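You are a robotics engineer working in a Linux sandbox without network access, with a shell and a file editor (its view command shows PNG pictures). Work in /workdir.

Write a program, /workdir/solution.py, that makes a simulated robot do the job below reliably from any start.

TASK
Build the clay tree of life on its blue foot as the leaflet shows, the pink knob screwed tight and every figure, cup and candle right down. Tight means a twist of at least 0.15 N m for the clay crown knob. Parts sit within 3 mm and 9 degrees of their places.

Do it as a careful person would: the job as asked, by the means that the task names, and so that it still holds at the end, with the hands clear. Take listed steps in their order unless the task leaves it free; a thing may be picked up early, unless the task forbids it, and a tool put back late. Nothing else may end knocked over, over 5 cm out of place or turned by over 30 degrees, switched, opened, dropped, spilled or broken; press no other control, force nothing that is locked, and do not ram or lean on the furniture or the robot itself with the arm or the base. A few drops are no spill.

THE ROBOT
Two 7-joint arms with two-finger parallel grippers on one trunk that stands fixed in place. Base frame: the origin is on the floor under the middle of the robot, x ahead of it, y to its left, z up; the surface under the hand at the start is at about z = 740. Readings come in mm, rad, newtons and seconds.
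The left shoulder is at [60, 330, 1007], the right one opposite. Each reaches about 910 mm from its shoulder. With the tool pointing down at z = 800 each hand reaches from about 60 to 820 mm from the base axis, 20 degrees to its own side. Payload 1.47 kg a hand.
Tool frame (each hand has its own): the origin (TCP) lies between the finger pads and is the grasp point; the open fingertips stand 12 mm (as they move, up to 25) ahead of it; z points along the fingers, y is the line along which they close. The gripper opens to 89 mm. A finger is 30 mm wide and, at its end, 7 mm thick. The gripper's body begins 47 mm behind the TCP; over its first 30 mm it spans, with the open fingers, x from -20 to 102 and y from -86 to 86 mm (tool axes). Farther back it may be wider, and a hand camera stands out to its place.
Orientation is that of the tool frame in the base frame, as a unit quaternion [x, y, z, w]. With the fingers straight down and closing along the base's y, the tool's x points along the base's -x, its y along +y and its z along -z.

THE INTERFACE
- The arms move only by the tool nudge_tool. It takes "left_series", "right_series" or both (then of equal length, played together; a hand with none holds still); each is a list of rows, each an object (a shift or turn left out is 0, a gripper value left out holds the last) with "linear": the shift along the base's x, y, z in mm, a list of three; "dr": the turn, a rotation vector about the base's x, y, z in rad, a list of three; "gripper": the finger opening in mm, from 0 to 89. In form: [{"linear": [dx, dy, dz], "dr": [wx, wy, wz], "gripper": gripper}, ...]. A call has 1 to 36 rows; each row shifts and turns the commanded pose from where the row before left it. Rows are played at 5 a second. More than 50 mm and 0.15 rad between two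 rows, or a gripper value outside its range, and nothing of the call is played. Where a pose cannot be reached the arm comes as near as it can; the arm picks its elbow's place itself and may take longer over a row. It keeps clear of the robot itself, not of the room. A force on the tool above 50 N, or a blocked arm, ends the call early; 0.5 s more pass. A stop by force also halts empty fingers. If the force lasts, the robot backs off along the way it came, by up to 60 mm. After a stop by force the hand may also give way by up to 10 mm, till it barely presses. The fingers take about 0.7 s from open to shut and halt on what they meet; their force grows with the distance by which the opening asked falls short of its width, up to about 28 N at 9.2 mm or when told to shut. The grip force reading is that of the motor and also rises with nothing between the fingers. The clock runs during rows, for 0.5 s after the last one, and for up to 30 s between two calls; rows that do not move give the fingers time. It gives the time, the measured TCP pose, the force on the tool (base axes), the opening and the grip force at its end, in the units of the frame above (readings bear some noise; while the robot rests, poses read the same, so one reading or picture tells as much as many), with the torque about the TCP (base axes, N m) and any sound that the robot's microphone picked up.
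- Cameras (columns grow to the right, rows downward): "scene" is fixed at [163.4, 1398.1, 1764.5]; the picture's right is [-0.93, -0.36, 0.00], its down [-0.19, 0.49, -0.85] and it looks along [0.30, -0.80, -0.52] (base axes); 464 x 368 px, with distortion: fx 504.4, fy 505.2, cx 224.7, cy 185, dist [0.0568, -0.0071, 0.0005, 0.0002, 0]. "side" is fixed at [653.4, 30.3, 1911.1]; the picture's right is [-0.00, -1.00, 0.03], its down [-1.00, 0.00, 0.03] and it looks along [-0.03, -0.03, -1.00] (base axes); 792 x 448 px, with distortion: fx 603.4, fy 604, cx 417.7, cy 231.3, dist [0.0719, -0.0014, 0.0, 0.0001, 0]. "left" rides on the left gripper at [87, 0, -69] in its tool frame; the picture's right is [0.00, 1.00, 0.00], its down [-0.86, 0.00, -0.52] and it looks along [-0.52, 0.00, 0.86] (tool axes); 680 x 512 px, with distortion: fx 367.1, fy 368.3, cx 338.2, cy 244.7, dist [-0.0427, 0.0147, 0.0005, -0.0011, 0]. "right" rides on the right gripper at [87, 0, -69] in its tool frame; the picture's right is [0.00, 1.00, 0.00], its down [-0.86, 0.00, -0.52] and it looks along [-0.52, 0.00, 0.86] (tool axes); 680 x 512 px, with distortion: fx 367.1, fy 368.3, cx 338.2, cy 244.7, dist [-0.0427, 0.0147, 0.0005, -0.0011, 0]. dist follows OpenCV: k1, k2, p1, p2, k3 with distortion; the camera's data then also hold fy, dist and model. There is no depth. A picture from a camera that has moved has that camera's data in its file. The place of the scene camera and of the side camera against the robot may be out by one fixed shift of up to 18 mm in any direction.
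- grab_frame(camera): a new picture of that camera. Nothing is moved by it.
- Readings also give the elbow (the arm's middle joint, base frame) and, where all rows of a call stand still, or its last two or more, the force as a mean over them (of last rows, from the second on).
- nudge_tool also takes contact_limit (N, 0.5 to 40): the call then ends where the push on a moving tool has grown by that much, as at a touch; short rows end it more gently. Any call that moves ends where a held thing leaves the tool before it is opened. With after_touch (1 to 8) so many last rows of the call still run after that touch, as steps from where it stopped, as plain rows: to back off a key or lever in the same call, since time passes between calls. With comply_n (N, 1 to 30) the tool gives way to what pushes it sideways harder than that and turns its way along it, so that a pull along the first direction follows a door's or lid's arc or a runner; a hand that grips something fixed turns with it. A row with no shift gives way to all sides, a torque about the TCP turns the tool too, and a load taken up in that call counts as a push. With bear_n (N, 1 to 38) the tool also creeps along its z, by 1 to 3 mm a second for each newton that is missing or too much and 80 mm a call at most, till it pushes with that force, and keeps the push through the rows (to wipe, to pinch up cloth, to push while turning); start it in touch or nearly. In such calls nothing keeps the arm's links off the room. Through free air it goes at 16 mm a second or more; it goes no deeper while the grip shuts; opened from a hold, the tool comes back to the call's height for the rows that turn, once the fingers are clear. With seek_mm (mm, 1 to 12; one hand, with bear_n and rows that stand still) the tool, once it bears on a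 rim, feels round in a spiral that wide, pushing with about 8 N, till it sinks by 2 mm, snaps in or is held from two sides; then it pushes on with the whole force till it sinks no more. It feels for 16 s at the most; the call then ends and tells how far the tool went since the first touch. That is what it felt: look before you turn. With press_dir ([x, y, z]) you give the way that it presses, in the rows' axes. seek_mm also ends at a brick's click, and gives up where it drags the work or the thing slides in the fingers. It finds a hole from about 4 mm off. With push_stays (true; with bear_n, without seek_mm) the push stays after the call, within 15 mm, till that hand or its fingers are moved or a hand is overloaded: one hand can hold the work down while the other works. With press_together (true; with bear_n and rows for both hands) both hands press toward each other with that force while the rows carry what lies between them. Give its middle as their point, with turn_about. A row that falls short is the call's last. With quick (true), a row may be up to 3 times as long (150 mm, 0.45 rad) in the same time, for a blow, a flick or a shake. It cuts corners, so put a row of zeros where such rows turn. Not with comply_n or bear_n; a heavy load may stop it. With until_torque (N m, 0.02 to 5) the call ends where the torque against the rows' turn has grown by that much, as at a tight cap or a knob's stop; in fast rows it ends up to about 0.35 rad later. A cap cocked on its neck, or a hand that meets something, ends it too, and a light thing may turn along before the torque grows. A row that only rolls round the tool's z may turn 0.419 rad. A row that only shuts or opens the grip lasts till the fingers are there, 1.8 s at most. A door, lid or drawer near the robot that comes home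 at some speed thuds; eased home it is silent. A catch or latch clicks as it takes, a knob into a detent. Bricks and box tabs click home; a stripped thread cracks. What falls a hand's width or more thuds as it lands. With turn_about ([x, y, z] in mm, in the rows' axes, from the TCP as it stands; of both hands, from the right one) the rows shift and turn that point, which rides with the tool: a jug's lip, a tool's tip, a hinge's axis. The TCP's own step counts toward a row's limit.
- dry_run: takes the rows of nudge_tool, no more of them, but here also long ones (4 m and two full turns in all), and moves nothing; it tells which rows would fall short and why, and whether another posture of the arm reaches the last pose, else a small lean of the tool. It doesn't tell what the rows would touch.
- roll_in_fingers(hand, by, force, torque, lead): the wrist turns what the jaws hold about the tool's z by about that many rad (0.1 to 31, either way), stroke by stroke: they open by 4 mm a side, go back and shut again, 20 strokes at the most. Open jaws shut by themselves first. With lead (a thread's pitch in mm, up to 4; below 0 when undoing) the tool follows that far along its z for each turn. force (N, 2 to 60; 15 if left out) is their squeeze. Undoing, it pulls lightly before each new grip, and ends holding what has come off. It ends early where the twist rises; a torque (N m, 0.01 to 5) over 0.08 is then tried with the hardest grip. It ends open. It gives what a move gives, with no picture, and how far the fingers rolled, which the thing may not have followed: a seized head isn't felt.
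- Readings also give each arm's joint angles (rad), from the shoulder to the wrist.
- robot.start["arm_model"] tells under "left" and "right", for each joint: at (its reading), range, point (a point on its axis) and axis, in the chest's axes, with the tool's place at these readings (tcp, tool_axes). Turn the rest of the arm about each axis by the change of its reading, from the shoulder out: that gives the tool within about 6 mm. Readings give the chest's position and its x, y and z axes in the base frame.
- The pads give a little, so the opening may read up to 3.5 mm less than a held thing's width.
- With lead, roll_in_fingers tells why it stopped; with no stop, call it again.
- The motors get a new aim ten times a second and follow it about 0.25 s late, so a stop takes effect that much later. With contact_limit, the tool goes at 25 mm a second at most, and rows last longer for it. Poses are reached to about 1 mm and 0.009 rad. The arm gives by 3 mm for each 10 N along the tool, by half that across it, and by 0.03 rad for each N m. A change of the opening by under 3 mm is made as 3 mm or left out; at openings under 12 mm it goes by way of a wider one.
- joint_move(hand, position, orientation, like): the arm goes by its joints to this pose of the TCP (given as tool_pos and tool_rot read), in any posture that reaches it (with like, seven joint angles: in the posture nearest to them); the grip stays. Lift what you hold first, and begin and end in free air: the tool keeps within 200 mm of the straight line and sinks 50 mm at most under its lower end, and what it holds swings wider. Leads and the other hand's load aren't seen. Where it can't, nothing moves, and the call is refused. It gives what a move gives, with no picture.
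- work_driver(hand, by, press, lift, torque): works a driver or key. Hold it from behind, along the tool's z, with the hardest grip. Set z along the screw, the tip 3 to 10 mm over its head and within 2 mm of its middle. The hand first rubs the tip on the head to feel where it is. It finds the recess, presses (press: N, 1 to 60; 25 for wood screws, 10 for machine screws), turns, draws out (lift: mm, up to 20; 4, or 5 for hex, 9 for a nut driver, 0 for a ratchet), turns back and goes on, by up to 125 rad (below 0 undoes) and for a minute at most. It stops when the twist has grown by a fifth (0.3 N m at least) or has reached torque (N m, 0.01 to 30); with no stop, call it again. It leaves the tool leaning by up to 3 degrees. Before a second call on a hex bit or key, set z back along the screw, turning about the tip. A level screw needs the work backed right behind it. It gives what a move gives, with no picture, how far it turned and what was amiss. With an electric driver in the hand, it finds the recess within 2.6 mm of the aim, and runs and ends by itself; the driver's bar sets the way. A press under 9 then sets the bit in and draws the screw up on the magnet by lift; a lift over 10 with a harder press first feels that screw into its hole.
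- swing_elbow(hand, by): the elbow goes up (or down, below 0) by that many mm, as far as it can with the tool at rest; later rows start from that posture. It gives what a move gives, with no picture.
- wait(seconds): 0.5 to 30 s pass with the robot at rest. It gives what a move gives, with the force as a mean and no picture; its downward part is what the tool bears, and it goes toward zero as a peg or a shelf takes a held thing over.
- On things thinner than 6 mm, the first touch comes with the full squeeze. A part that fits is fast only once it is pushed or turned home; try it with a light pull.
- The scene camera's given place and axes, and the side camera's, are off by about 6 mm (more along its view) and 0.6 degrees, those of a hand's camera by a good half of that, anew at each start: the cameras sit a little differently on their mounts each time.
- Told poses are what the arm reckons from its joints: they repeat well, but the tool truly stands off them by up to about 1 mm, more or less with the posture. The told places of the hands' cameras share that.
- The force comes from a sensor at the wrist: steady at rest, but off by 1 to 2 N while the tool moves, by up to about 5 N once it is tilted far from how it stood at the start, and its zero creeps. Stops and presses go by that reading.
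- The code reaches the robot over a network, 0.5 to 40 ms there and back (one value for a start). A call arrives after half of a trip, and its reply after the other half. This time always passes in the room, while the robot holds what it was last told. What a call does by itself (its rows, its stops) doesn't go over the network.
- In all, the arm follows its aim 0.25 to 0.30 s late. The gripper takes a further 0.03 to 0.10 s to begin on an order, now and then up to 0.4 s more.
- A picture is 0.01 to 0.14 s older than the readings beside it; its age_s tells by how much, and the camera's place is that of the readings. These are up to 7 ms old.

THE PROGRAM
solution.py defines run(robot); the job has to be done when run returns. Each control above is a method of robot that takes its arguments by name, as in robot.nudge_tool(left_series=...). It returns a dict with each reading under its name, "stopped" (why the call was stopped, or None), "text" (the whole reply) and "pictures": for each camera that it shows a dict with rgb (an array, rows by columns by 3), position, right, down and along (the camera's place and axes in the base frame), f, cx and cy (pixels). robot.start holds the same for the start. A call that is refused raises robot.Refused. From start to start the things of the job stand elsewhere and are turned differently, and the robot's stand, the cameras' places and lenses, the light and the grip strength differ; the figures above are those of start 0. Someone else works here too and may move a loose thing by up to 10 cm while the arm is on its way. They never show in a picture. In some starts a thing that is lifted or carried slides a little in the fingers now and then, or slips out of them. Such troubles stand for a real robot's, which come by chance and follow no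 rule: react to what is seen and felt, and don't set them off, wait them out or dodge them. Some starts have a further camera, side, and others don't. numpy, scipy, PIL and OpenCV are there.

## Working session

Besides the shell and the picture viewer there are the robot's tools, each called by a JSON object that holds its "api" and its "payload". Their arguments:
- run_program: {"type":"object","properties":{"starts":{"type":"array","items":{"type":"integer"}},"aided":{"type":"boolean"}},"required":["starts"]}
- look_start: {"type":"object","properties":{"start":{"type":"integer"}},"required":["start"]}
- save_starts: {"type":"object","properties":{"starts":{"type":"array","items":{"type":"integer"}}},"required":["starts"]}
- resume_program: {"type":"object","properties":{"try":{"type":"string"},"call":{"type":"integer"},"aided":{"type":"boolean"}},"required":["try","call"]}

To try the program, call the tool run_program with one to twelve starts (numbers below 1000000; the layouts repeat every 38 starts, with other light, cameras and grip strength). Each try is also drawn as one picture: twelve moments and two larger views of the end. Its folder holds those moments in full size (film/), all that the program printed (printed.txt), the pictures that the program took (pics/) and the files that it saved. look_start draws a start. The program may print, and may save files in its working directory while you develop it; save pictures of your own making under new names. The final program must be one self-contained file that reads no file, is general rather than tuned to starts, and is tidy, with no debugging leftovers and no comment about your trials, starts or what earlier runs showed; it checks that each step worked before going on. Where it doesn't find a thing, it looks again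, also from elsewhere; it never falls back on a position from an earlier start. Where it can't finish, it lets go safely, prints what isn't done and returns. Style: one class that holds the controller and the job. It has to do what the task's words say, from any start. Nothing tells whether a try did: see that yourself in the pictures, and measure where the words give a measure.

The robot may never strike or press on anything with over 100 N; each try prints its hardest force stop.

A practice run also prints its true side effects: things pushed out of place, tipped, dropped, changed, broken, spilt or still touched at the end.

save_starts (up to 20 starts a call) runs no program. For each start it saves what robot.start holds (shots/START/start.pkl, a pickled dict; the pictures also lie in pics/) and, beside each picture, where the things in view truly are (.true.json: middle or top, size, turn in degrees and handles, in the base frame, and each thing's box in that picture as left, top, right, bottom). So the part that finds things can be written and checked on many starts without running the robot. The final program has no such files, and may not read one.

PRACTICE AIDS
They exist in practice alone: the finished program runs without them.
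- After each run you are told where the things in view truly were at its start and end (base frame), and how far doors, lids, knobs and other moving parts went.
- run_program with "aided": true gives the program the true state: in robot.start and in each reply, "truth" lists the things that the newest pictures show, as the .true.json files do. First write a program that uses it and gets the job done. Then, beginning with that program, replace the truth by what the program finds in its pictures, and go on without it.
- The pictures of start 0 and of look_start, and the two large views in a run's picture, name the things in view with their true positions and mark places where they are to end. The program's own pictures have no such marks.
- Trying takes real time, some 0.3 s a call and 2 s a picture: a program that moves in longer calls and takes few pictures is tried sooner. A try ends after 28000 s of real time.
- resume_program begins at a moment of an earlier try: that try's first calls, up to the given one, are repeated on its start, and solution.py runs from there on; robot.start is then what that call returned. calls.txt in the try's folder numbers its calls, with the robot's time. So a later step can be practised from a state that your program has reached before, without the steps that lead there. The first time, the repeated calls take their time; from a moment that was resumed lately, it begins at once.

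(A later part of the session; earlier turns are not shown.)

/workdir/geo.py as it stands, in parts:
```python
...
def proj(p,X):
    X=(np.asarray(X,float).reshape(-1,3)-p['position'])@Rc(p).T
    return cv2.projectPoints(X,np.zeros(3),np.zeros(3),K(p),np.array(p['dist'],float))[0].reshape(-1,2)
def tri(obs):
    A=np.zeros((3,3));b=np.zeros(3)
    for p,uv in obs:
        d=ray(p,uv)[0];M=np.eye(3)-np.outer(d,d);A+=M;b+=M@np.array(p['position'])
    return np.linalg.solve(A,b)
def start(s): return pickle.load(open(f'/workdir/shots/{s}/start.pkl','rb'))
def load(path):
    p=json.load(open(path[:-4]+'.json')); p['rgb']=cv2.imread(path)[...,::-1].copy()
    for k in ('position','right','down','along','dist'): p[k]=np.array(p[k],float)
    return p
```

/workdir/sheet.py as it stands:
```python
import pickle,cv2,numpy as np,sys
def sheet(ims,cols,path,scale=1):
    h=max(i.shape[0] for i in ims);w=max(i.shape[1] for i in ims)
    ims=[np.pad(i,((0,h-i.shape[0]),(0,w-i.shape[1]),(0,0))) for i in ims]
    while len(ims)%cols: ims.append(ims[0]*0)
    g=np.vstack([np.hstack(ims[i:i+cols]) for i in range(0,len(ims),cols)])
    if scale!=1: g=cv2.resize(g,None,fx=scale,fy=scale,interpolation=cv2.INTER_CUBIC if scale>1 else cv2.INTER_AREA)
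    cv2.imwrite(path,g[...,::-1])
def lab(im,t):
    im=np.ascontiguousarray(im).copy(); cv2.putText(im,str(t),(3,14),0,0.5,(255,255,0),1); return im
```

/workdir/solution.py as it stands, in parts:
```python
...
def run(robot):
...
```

View /workdir/tmp/a.png

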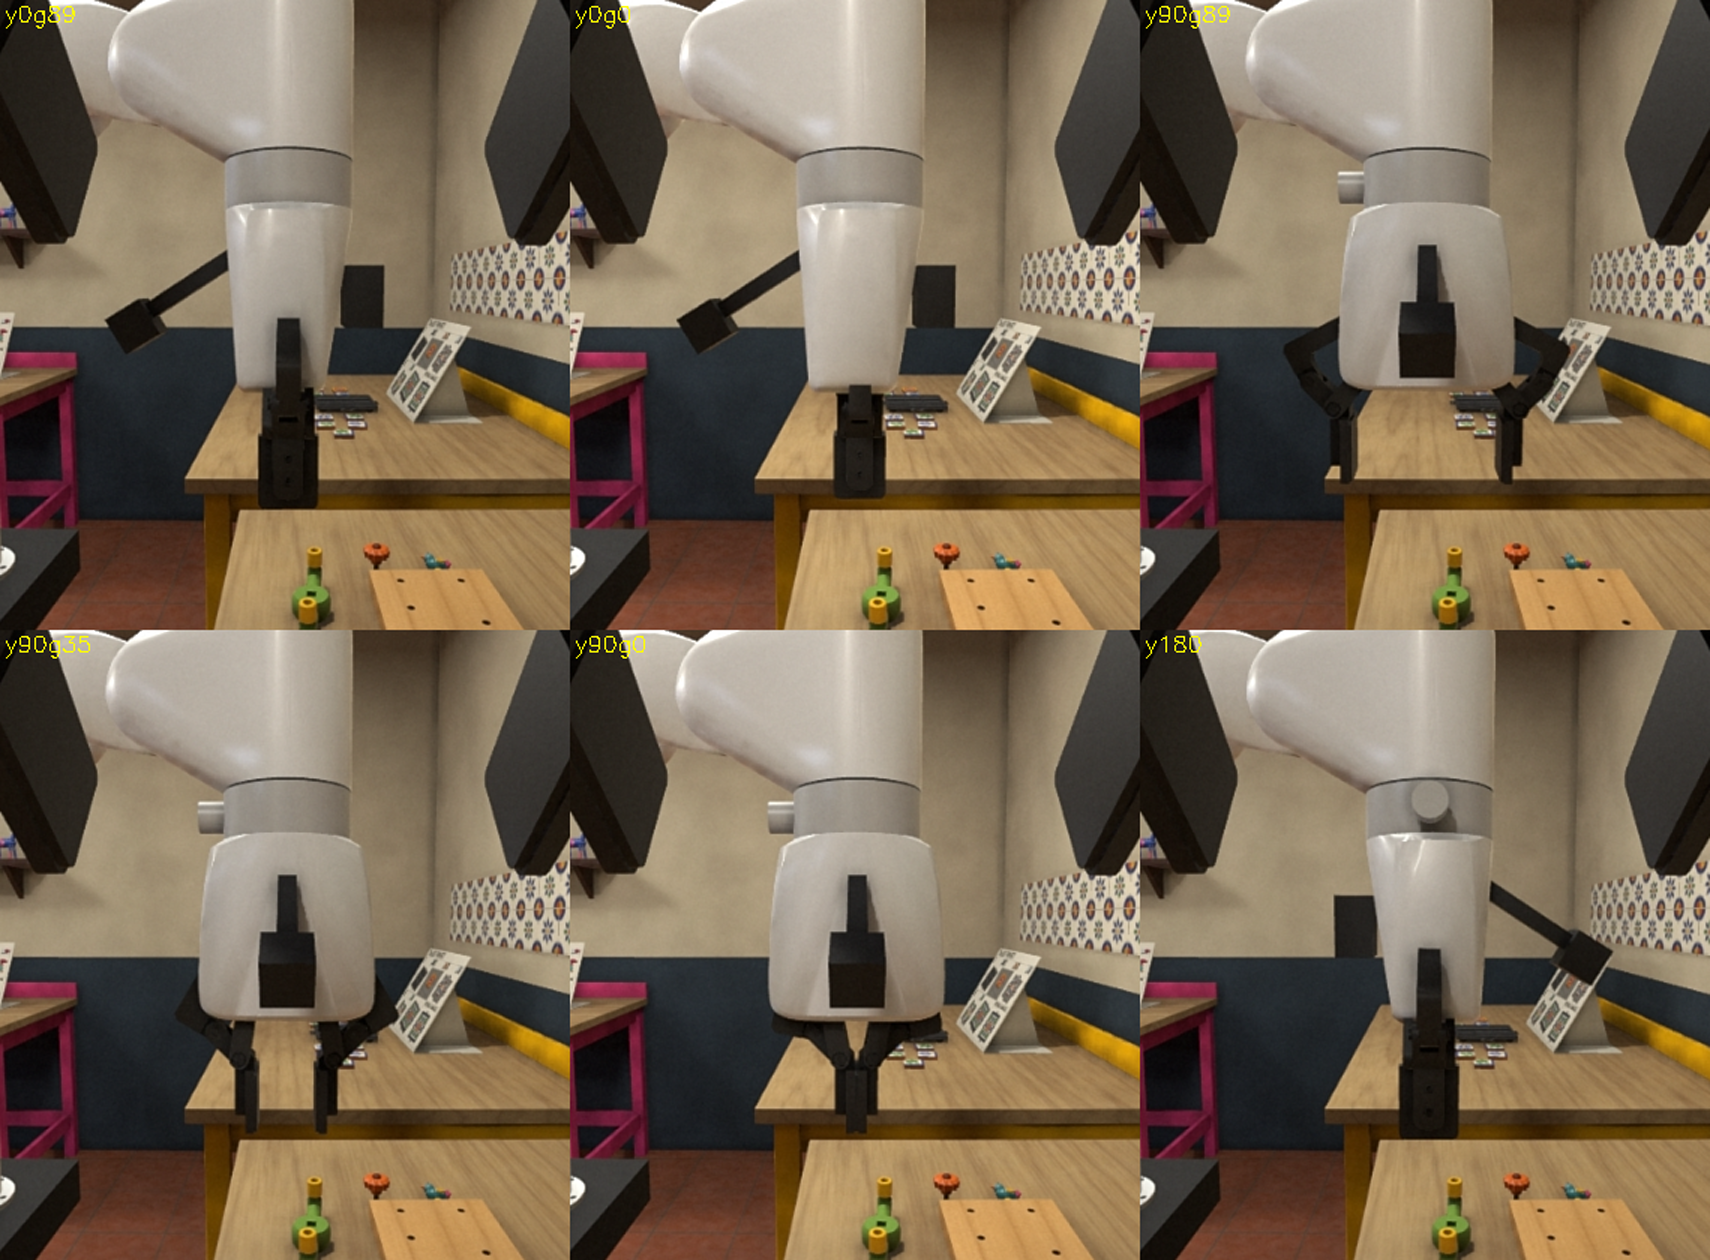

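View /workdir/tmp/b.png

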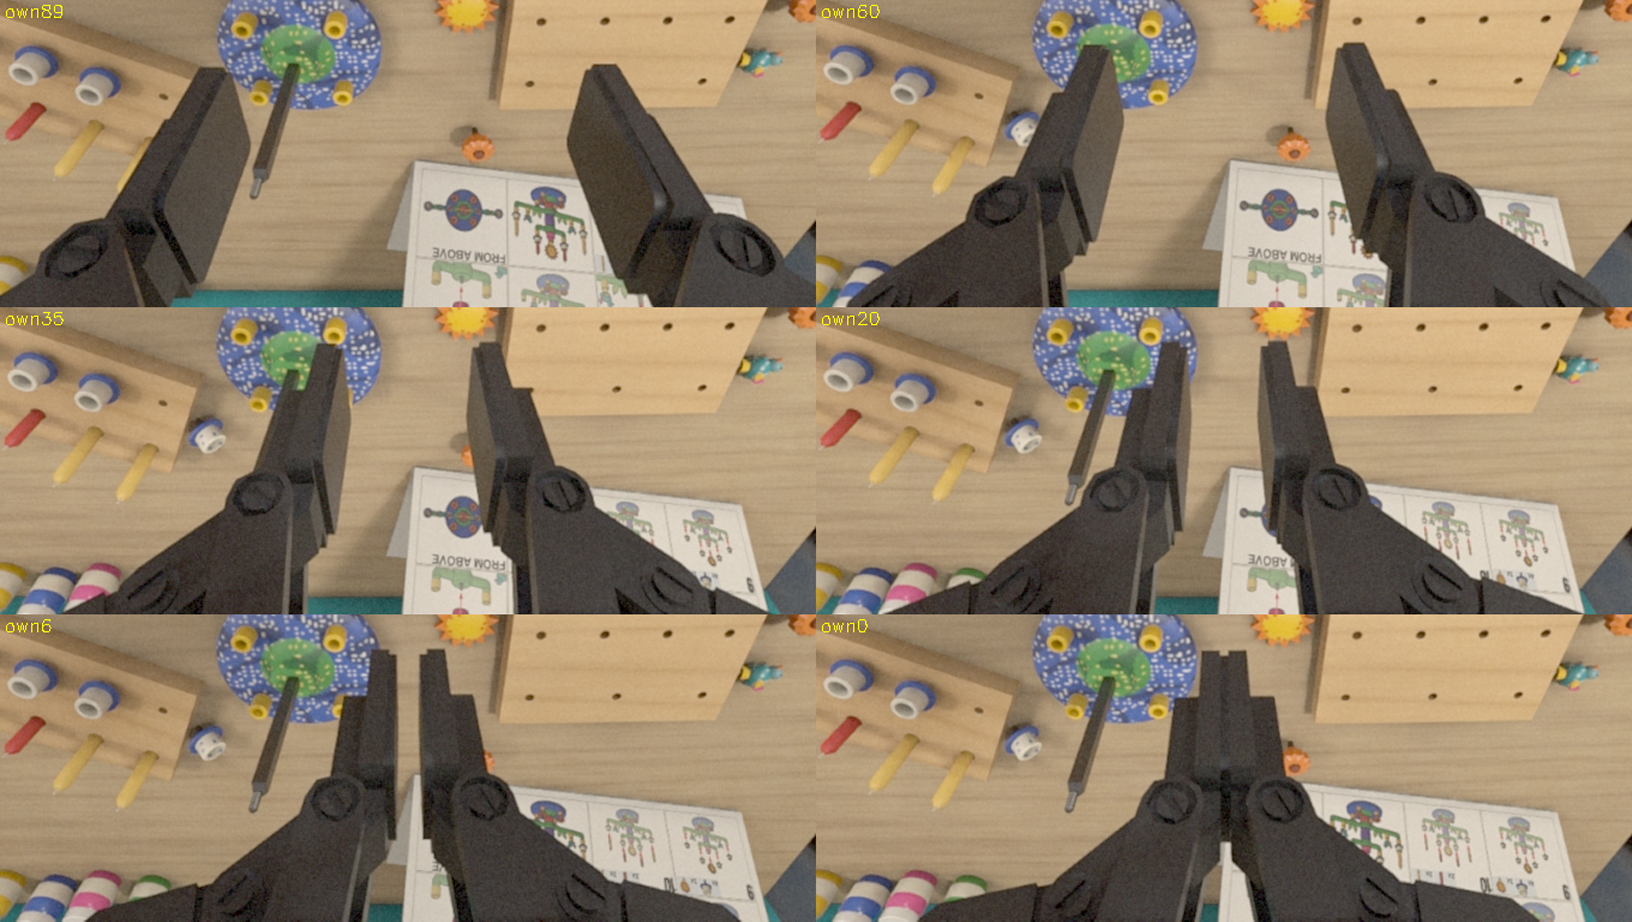

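```bash
cd /workdir
python3 -c "
from geo import *
from sheet import *
ims=[]
for s in range(38):
    d=start(s); p=d['pictures']['side']
    xs,ys=np.meshgrid(np.arange(560,-660,-2.6),np.arange(930,350,-2.6))
    uv=proj(p,np.c_[ys.ravel(),xs.ravel(),np.full(xs.size,750)]).reshape(*xs.shape,2).astype(np.float32)
    ims.append(lab(cv2.remap(p['rgb'],uv[...,0],uv[...,1],cv2.INTER_LINEAR),s))
    o=[]
    for h in('left','right'):
        p=d['pictures'][h]; X=np.random.rand(2000,3)*[350,800,0]+[450,-450,740]; uv=proj(p,X).astype(int); g=(uv[:,0]>0)&(uv[:,0]<680)&(uv[:,1]>0)&(uv[:,1]<300)
        c=p['rgb'][uv[g,1],uv[g,0]]+1.; o+=[np.median(c[:,1]),np.median(c[:,0]/c[:,1]),np.median(c[:,2]/c[:,1]),np.median(p['rgb'][390:420,130:160]), np.median(abs(np.diff(p['rgb'][...,1].astype(int),axis=1)))]
    if s<14: print(s,np.round(o,2))
sheet(ims[:20],4,'tmp/a.png');sheet(ims[20:],4,'tmp/b.png')
"
```

```text
0 [108.     1.29   0.67  22.     2.   112.     1.26   0.67  22.     1.  ]
1 [101.     1.27   0.68  32.     1.   108.     1.31   0.67  28.     2.  ]
2 [97.    1.27  0.66 22.    2.   93.    1.34  0.65 22.    1.  ]
3 [108.     1.26   0.67  30.     2.    81.     1.31   0.64  20.     1.  ]
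4 [109.     1.31   0.66  31.     1.   113.     1.27   0.67  24.     1.  ]
5 [107.     1.3    0.66  35.     2.    99.     1.26   0.68  23.     2.  ]
6 [119.     1.3    0.69  26.     1.    85.     1.25   0.7   21.     2.  ]
7 [106.     1.29   0.66  21.     1.   112.     1.32   0.67  30.     2.  ]
8 [96.    1.25  0.69 20.    2.   92.    1.27  0.7  18.    2.  ]
9 [91.    1.29  0.68 25.    2.   99.    1.27  0.68 25.    1.  ]
10 [ 85.     1.34   0.66  26.     1.   100.     1.32   0.67  24.     2.  ]
11 [106.     1.33   0.64  30.     1.   103.     1.31   0.65  21.     1.  ]
12 [ 99.     1.37   0.64  24.     1.   116.     1.29   0.67  21.     1.  ]
13 [132.     1.32   0.66  35.     1.   104.     1.29   0.65  24.     1.  ]
```

View /workdir/tmp/b.png

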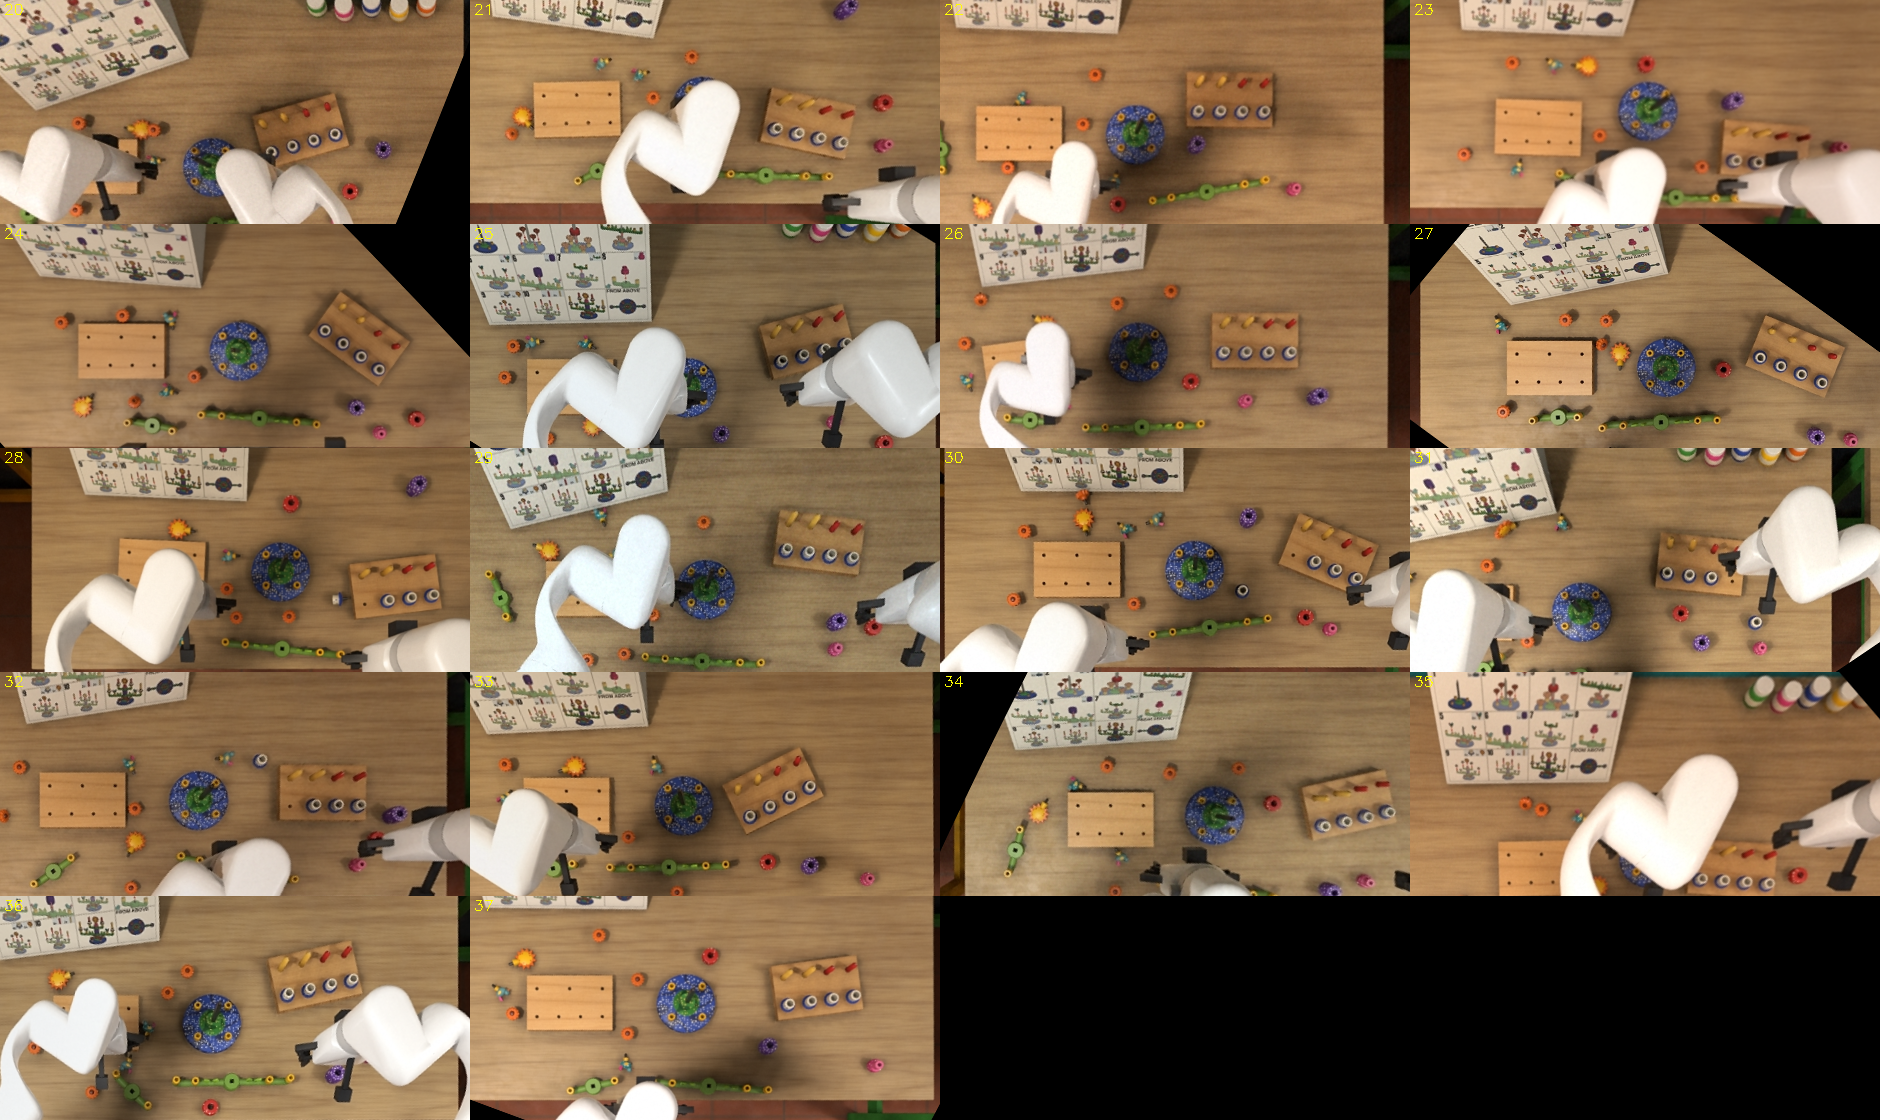

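```bash
cd /workdir; cat > truth.py <<'E'
import json,glob,numpy as np
def truth(s):
    out=[]
    for f in glob.glob(f'/workdir/shots/{s%38}/pics/*.true.json'):
        for t in json.load(open(f))['things']:
            if not any(o['name']==t['name'] and o['centre']==t['centre'] for o in out): out.append(t)
    return out
E
python3 -c "
from truth import *
import collections
D=collections.defaultdict(list)
for s in range(38):
    for t in truth(s):
        c=t['centre']; D[t['name']].append((*c,min(np.hypot(c[0]-60,c[1]-330),np.hypot(c[0]-60,c[1]+330)),t['tilt'],s,t['yaw']))
for k,v in D.items():
    v=np.array(v); print(k,len(v),v.min(0)[:5].round(),v.max(0)[:5].round(),[(int(a[5]),int(a[3])) for a in v[np.argsort(-v[:,3])[:6]]])
    print('   z/tilt',collections.Counter((int(a[2]),int(a[4])) for a in v))
print([int(a[6]) for a in D['wide clay bough']]);print([int(a[6]) for a in D['narrow clay bough']])
"
```

```text
short trunk bead 38 [ 324. -564.  751.  310.    0.] [775.  95. 751. 766.   0.] [(23, 766), (37, 760), (28, 731), (17, 699), (1, 674), (21, 627)]
   z/tilt Counter({(751, 0): 38})
wide clay bough 38 [ 268. -240.  765.  294.    0.] [509. 143. 765. 541.   0.] [(9, 541), (13, 519), (12, 495), (5, 487), (33, 479), (14, 478)]
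   z/tilt Counter({(765, 0): 38})
tall trunk bead 38 [ 319. -607.  762.  283.    0.] [897.  34. 762. 841.   0.] [(21, 841), (5, 785), (28, 773), (3, 741), (14, 714), (30, 676)]
   z/tilt Counter({(762, 0): 38})
narrow clay bough 38 [277. 129. 764. 250.   0.] [756. 552. 764. 716.   0.] [(3, 715), (8, 704), (22, 545), (29, 488), (23, 454), (0, 453)]
   z/tilt Counter({(764, 0): 38})
clay marigold 152 [ 275. -206.  751.  220.    0.] [820. 615. 759. 776. 180.] [(21, 775), (37, 767), (0, 755), (26, 752), (10, 750), (14, 742)]
   z/tilt Counter({(759, 0): 135, (751, 61): 7, (759, 162): 5, (754, 84): 2, (759, 180): 2, (755, 84): 1})
clay candle cup 152 [ 379. -583.  754.  319.    0.] [749. -58. 767. 699. 180.] [(0, 699), (16, 692), (14, 679), (32, 676), (7, 676), (16, 658)]
   z/tilt Counter({(767, 0): 139, (758, 0): 10, (754, 49): 1, (758, 180): 1, (758, 109): 1})
long candle 76 [ 458. -458.  783.  409.    0.] [764. -33. 783. 706.   0.] [(0, 706), (22, 701), (36, 695), (14, 694), (36, 694), (16, 690)]
   z/tilt Counter({(783, 0): 76})
short candle 76 [ 451. -568.  773.  391.    0.] [ 809. -136.  773.  749.    0.] [(16, 749), (7, 729), (16, 718), (14, 718), (36, 712), (14, 704)]
   z/tilt Counter({(773, 0): 76})
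[-101, 82, -92, 86, -83, 98, -87, 85, 105, -94, -80, -92, 104, 79, -87, -92, -82, -80, 74, -94, -80, 88, -80, -91, -95, -86, -88, -86, 84, -93, -82, -90, 78, -89, -97, -96, -89, 86]
[-96, 74, 93, 90, 87, -123, -140, -149, 78, 63, 22, -99, -72, -108, 88, -112, 123, -89, -93, -104, 178, 119, 9, 71, -100, -82, -93, -85, 49, -158, -170, -52, 125, 100, -15, -97, 45, -77]
```

```bash
mkdir -p /workdir/src; cd /workdir
cat > src/a_base.py <<'E'
import itertools
from types import SimpleNamespace as Record

import cv2
import numpy as np
from scipy.spatial import ConvexHull, cKDTree
from scipy.spatial.transform import Rotation

HANDS = ("left", "right")
X, Y, Z = np.eye(3)


# ---------------------------------------------------------------- poses (4 x 4, mm)

def pose(position=(0, 0, 0), axes=None):
    matrix = np.eye(4)
    matrix[:3, 3] = position
    if axes is not None:
        matrix[:3, :3] = axes
    return matrix


def shift(x=0.0, y=0.0, z=0.0):
    return pose((x, y, z))


def spin(vector):
    return cv2.Rodrigues(np.asarray(vector, float))[0]


def turn(axis, degrees):
    return pose(axes=spin(np.radians(degrees) * unit(axis)))


def unit(vector):
    return np.asarray(vector, float) / (np.linalg.norm(vector) + 1e-12)


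def inverse(matrix):
    return pose(-matrix[:3, :3].T @ matrix[:3, 3], matrix[:3, :3].T)


def apply(matrix, points):
    return np.asarray(points) @ matrix[:3, :3].T + matrix[:3, 3]


def moved(matrix, step, centre):
    """The pose shifted by step[:3] and turned by step[3:] about centre."""
    axes = spin(step[3:])
    return pose(centre + step[:3] - axes @ centre, axes) @ matrix


def rotation_between(start, end):
    return Rotation.from_matrix(end[:3, :3] @ start[:3, :3].T).as_rotvec()


def distance(a, b):
    return float(np.linalg.norm(a[:3, 3] - b[:3, 3]))


def angle(a, b):
    """Degrees between two directions."""
    return float(np.degrees(np.arccos(np.clip(unit(a) @ unit(b), -1, 1))))


def heading(vector):
    return float(np.degrees(np.arctan2(vector[1], vector[0])))


def wrap(degrees, period=360):
    return (degrees + period / 2) % period - period / 2


def aligning(source, target):
    """The smallest rotation that takes one direction into another."""
    return turn(np.cross(source, target) + 1e-9 * X, angle(source, target))


def blend(start, end, share):
    return pose(start[:3, 3] + share * (end[:3, 3] - start[:3, 3]),
                spin(share * rotation_between(start, end)) @ start[:3, :3])

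E
cat > src/b_solids.py <<'E'

# ---------------------------------------------------------------- convex solids

def solid(colour, points, at=None):
    """The convex hull of the points, with its face planes."""
    points = np.asarray(points, float)
    if at is not None:
        points = apply(at, points)
    hull = ConvexHull(points)
    planes = hull.equations[np.unique(hull.equations.round(3), axis=0, return_index=True)[1]]
    points = points[hull.vertices]
    centre = (points.min(0) + points.max(0)) / 2
    return Record(colour=COLOURS.index(colour), points=points, normals=planes[:, :3],
                  offsets=planes[:, 3], centre=centre,
                  radius=np.linalg.norm(points - centre, axis=1).max())


def lathe(profile, sides=24):
    """Points of a turned shape with this (radius, height) profile."""
    around = (np.arange(sides) + 0.5) * 2 * np.pi / sides
    grow = 1.5 / (0.5 + np.cos(np.pi / sides))
    return [(grow * r * np.cos(a), grow * r * np.sin(a), z) for r, z in profile for a in around]


def egg(radii, rings=7, sides=14):
    rise = np.linspace(-1.4, 1.4, rings)
    return np.array(lathe(zip(np.cos(rise), np.sin(rise)), sides)) * radii * 1.015


def slab(outline, near, far):
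    """Points of an (x, z) outline drawn out along y."""
    return [(x, y, z) for x, z in outline for y in (near, far)]


def box(xs, ys, zs):
    return list(itertools.product(xs, ys, zs))


def cast(solids, origin, directions):
    """For rays from one origin: how far they get, and the index of the solid hit (or -1)."""
    depth = np.full(len(directions), np.inf)
    index = np.full(len(directions), -1)
    for number, piece in enumerate(solids):
        offset = piece.centre - origin
        near = np.flatnonzero(offset @ offset - (directions @ offset) ** 2 < piece.radius ** 2)
        if not len(near):
            continue
        slope = directions[near] @ piece.normals.T
        reach = -(piece.normals @ origin + piece.offsets) / np.where(slope == 0, 1e-12, slope)
        enter = np.where(slope < 0, reach, -np.inf).max(1)
        leave = np.where(slope >= 0, reach, np.inf).min(1)
        hit = (enter < leave) & (enter > 0) & (enter < depth[near])
        depth[near[hit]] = enter[hit]
        index[near[hit]] = number
    return depth, index

E
cat > src/d_vision.py <<'E'

# ---------------------------------------------------------------- pictures

def colour_features(rgb):
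    logs = np.log(np.asarray(rgb, np.float32) + 8)
    return np.stack([logs[..., 0] - logs[..., 1], logs[..., 2] - logs[..., 1],
                     np.log(np.mean(rgb, -1) + 8)], -1)


def colour_table():
    """For each of 64 x 64 x 64 colours, the chance of each paint."""
    grid = np.stack(np.meshgrid(*[np.arange(64) * 4 + 1.5] * 3, indexing="ij"), -1)
    features = colour_features(grid.reshape(-1, 3))
    chances = np.full((len(features), len(COLOURS)), 1e-5, np.float32)
    for name, weight, mean, (a, b, c, d, e, f) in PALETTE:
        spread = np.array([[a, 0, 0], [b, c, 0], [d, e, f]])
        away = ((features - mean) @ np.linalg.inv(spread).T) ** 2
        chances[:, COLOURS.index(name)] += weight / (a * c * f) * (1 + away.sum(1) / 8) ** -5.5
    return chances / chances.sum(1, keepdims=True)


CHANCES = colour_table()


def chances_of(rgb):
    cell = np.clip(rgb, 0, 255).astype(np.int32) >> 2
    return CHANCES[(cell[..., 0] << 12) + (cell[..., 1] << 6) + cell[..., 2]]


def straightened(picture):
    """The picture without lens distortion, and its focal length and centre."""
    f, cx, cy = picture["f"], picture["cx"], picture["cy"]
    lens = np.array([[f, 0, cx], [0, picture.get("fy", f), cy], [0, 0, 1]])
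    ideal = np.array([[f, 0, cx], [0, f, cy], [0, 0, 1]])
    maps = cv2.initUndistortRectifyMap(lens, np.array(picture.get("dist", np.zeros(5)), float), None,
                                       ideal, picture["rgb"].shape[1::-1], cv2.CV_32FC1)
    rgb = cv2.remap(np.float32(picture["rgb"]), *maps, cv2.INTER_CUBIC, borderMode=cv2.BORDER_REPLICATE)
    return np.clip(rgb, 0, 255), f, np.array([cx, cy])


def camera_pose(picture):
    axes = np.column_stack([picture["right"], picture["down"], picture["along"]])
    return pose(picture["position"], Rotation.from_matrix(axes).as_matrix())


def wood_gain(rgb):
    """Factors that bring the table's colour in this picture to the palette's."""
    pixels = rgb[::3, ::3].reshape(-1, 3)
    features = colour_features(pixels)
    centre = colour_features(WOOD)[:2]
    for width in (0.16, 0.08, 0.05):
        wood = (np.abs(features[:, :2] - centre).max(1) < width) & (pixels[:, 1] > 45)
        if wood.sum() < 200:
            return np.ones(3)
        centre = np.median(features[wood, :2], 0)
    return WOOD / np.median(pixels[wood], 0)


def project(view, points):
    local = apply(inverse(view.pose), points)
    return local[..., :2] / np.maximum(local[..., 2:], 1) * view.f + view.centre


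def rays(view, pixels):
    local = np.column_stack([(np.reshape(pixels, (-1, 2)) - view.centre) / view.f,
                             np.ones(np.size(pixels) // 2)])
    return local @ view.pose[:3, :3].T / np.linalg.norm(local, axis=1, keepdims=True)


def at_height(view, pixel, height):
    direction = rays(view, pixel)[0]
    return view.pose[:3, 3] + direction * (height - view.pose[2, 3]) / min(direction[2], -1e-3)


def in_picture(view, pixels, margin=0):
    return ((pixels >= margin) & (pixels <= np.array(view.rgb.shape[1::-1]) - 1 - margin)).all(-1)


def sample(image, pixels):
    pixels = np.float32(pixels)
    return cv2.remap(image, pixels[..., 0], pixels[..., 1], cv2.INTER_LINEAR,
                     borderMode=cv2.BORDER_REPLICATE)


def first_hit(view, bodies, pixels):
    """Depth and colour (-1: nothing) of what the posed bodies show at these pixels."""
    directions = rays(view, pixels)
    depth = np.full(len(directions), np.inf)
    colour = np.full(len(directions), -1)
    for solids, place in bodies:
        reach, index = cast(solids, apply(inverse(place), view.pose[:3, 3]), directions @ place[:3, :3])
        nearer = reach < depth
        depth[nearer] = reach[nearer]
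        colour[nearer] = np.array([piece.colour for piece in solids])[index[nearer]]
    return depth, colour


def outline(view, solids, place, others=(), spacing=2.0):
    """Visible colour edges of a posed body: points, outward image normals, inner colours."""
    points, normals, colours = [], [], []
    for piece in solids:
        corners = apply(place, piece.points)
        if apply(inverse(view.pose), corners)[:, 2].min() < 20:
            continue
        pixels = project(view, corners)
        ring = cv2.convexHull(np.float32(pixels), returnPoints=False).ravel()
        ring = np.append(ring, ring[0])
        sides = np.diff(pixels[ring], axis=0)
        lengths = np.linalg.norm(sides, axis=1) + 1e-9
        ends = np.cumsum(lengths)
        along = np.arange(spacing / 2, ends[-1], max(spacing, ends[-1] / 300))
        side = np.searchsorted(ends, along)
        share = (1 - (ends[side] - along) / lengths[side])[:, None]
        points.append(corners[ring[side]] * (1 - share) + corners[ring[side + 1]] * share)
        normals.append(sides[side, ::-1] * (1, -1) / lengths[side, None])
        colours.append(np.full(len(side), piece.colour))
    if not points:
        return np.zeros((0, 3)), np.zeros((0, 2)), np.zeros(0, int)
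    points, normals, colours = map(np.concatenate, (points, normals, colours))
    pixels = project(view, points)
    probes = np.concatenate([pixels + normals * step for step in (-1.0, 0.7, 2.2)])
    depth, seen = (a.reshape(3, -1) for a in first_hit(view, [(solids, place)], probes))
    own = np.linalg.norm(points - view.pose[:3, 3], axis=1)
    keep = in_picture(view, pixels, 6) & (seen[0] == colours) & (seen[1:] != colours).all(0)
    keep &= depth[1] > own - 1.5
    depth, seen = (a.reshape(3, -1) for a in first_hit(view, others, probes))
    keep &= (depth > own).all(0) & (seen[1:] != colours).all(0)
    return points[keep], normals[keep], colours[keep]


def find_edges(view, points, normals, colours, reach):
    """How far along its normal each outline point's edge lies in the picture, and how clearly."""
    steps = np.arange(-reach - 2, reach + 2.01, 0.5)
    profile = sample(view.rgb, project(view, points)[:, None] + normals[:, None] * steps[:, None])
    inside = np.take_along_axis(chances_of(profile), colours[:, None, None], 2)[..., 0]
    slope = np.linalg.norm(profile[:, 5:-3] - profile[:, 3:-5], axis=2)
    drop = np.clip((inside[:, :-8] + inside[:, 1:-7] - inside[:, 7:-1] - inside[:, 8:]) / 2, 0, 1)
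    steps = steps[4:-4]
    peak = np.zeros(slope.shape, bool)
    peak[:, 1:-1] = (slope[:, 1:-1] >= slope[:, :-2]) & (slope[:, 1:-1] >= slope[:, 2:])
    merit = peak * drop * np.minimum(slope / 12, 1)
    best = np.clip((merit * np.exp(-(steps / reach) ** 2)).argmax(1), 1, len(steps) - 2)
    rows = np.arange(len(best))
    before, top, after = (slope[rows, best + k] for k in (-1, 0, 1))
    fine = np.clip(0.25 * (after - before) / np.maximum(2 * top - before - after, 1e-6), -0.25, 0.25)
    return steps[best] + fine, merit[rows, best]


def edge_terms(view, solids, place, others, reach, centre, spacing=2.0):
    """Edge offsets, their weights and their slopes against a move of the body about centre."""
    points, normals, colours = outline(view, solids, place, others, spacing)
    if not len(points):
        return np.zeros(0), np.zeros(0), np.zeros((0, 6))
    offsets, merit = find_edges(view, points, normals, colours, reach)
    local = apply(inverse(view.pose), points)
    pull = np.column_stack([normals, -(normals * local[:, :2]).sum(1) / local[:, 2]])
    pull = (pull * view.f / local[:, 2:]) @ view.pose[:3, :3].T
    return offsets, merit, np.column_stack([pull, np.cross(points - centre, pull)])

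E
cat > src/c_palette.py <<'E'

COLOURS = ("table", "rack", "orange", "yellow", "teal", "pink", "red", "purple", "green", "blue",
           "white", "dark")
WOOD = np.array([140.0, 108.0, 72.0])
E
python3 - <<'E'
import numpy as np
S={'table':[(140,108,72)],'rack':[(175,120,65)],'orange':[(170,65,20)],'yellow':[(185,125,15),(180,125,35)],'teal':[(65,110,100),(20,85,80)],'pink':[(170,35,85),(210,80,115)],'red':[(150,22,18)],'purple':[(65,38,110)],'green':[(75,115,40),(45,95,25)],'blue':[(30,50,125)],'white':[(175,165,140)],'dark':[(28,23,20)]}
out='PALETTE = (\n'
for k,v in S.items():
    for c in v:
        l=np.log(np.array(c)+8.); f=[l[0]-l[1],l[2]-l[1],np.log(np.mean(c)+8)]
        s={'table':(.04,0,.06,0,0,.4),'rack':(.05,0,.08,0,0,.4),'dark':(.1,0,.1,0,0,.35),'white':(.06,0,.08,0,0,.3)}.get(k,(.12,0,.2,0,0,.45))
        out+=f'    ("{k}", {1/len(v)}, {tuple(round(float(x),2) for x in f)}, {s}),\n'
open('/workdir/src/c_palette.py','a').write(out+')\n')
E
cat > lib.py <<'E'
import glob,os,pickle,sys
def _load(upto):
    for f in sorted(glob.glob('/workdir/src/*.py')):
        if os.path.basename(f)[0]<=upto: exec(compile(open(f).read(),f,'exec'),globals())
_load(os.environ.get('UPTO','z'))
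from sheet import sheet,lab
PAINT=np.array([(140,108,72),(220,160,100),(255,100,0),(255,220,0),(0,200,200),(255,100,200),(220,0,0),(130,0,200),(0,180,0),(0,0,255),(255,255,255),(0,0,0)],np.uint8)
def mkview(p,gain=None):
    rgb,f,c=straightened(p); g=wood_gain(rgb) if gain is None else gain
    return Record(rgb=np.float32(rgb*g),f=f,centre=c,pose=camera_pose(p),gain=g)
def overlay(view,bodies,pad=12,size=420,edges=True,gamma=0.75,flip=True,others=()):
    px=np.concatenate([project(view,apply(T,s.points)) for S,T in bodies for s in S])
    H,W=view.rgb.shape[:2]
    lo=np.maximum(px.min(0)-pad,0);hi=np.minimum(px.max(0)+pad,[W,H])
    if (hi<=lo+2).any(): return np.zeros((size,size,3),np.uint8)
    k=size/(hi-lo).max(); M=np.array([[k,0,-lo[0]*k],[0,k,-lo[1]*k]])
    im=cv2.warpAffine(np.uint8(255*(np.clip(view.rgb,0,255)/255)**gamma),M,tuple(np.int32((hi-lo)*k)),flags=cv2.INTER_CUBIC)
    if edges:
      for S,T in bodies:
        P,N,C=outline(view,S,T,[b for b in bodies if b[0] is not S or b[1] is not T]+list(others),spacing=max(0.7,5/k))
        for u in (project(view,P)-lo)*k: cv2.circle(im,tuple(np.int32(u*16)),12,(0,255,255),-1,cv2.LINE_AA,4)
    return im[::-1,::-1] if flip else im
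E
cat > t1.py <<'E'
from lib import *
import geo
S=pickle.load(open('runs/004_start0/ba.pkl','rb'))
V=[mkview(S[i]) for i in (0,27,44,39)]
print([v.gain.round(2) for v in V])
sheet([PAINT[chances_of(v.rgb).argmax(-1)][::-1,::-1] for v in V],2,'tmp/a.png')
def T(*o):
    # coordinates as read in first foot sheet
    obs=[]
    for i,x,y in o:
        u=(x/1.45-(i%4)*340)+170; v=(y/1.45-(i//4)*310)+110
        obs.append((S[i],[679-u,511-v]))
    return geo.tri(obs).round(1)
print(T((0,253,93),(3,1741,82),(4,252,516),(5,739,533)))
print(T((0,180,311),(3,1674,188),(4,157,726),(6,1153,769)))
print(T((0,318,312),(3,1667,302),(4,277,787),(6,1323,771)))
print(T((0,188,194),(3,1797,188),(6,1169,666)))
print(T((0,311,197),(3,1806,302),(4,338,688),(6,1305,667)))
E
python3 t1.py
```

```text
[array([0.88, 0.84, 0.83]), array([1.01, 0.98, 0.98]), array([1.2, 1.2, 1.2]), array([0.91, 0.9 , 0.91])]
[ 650.3 -100.   901.7]
[624.4 -74.8 796.3]
[ 679.8 -135.   665.4]
[623.7 -76.1 847.3]
[ 643.2 -116.6  806.4]
```

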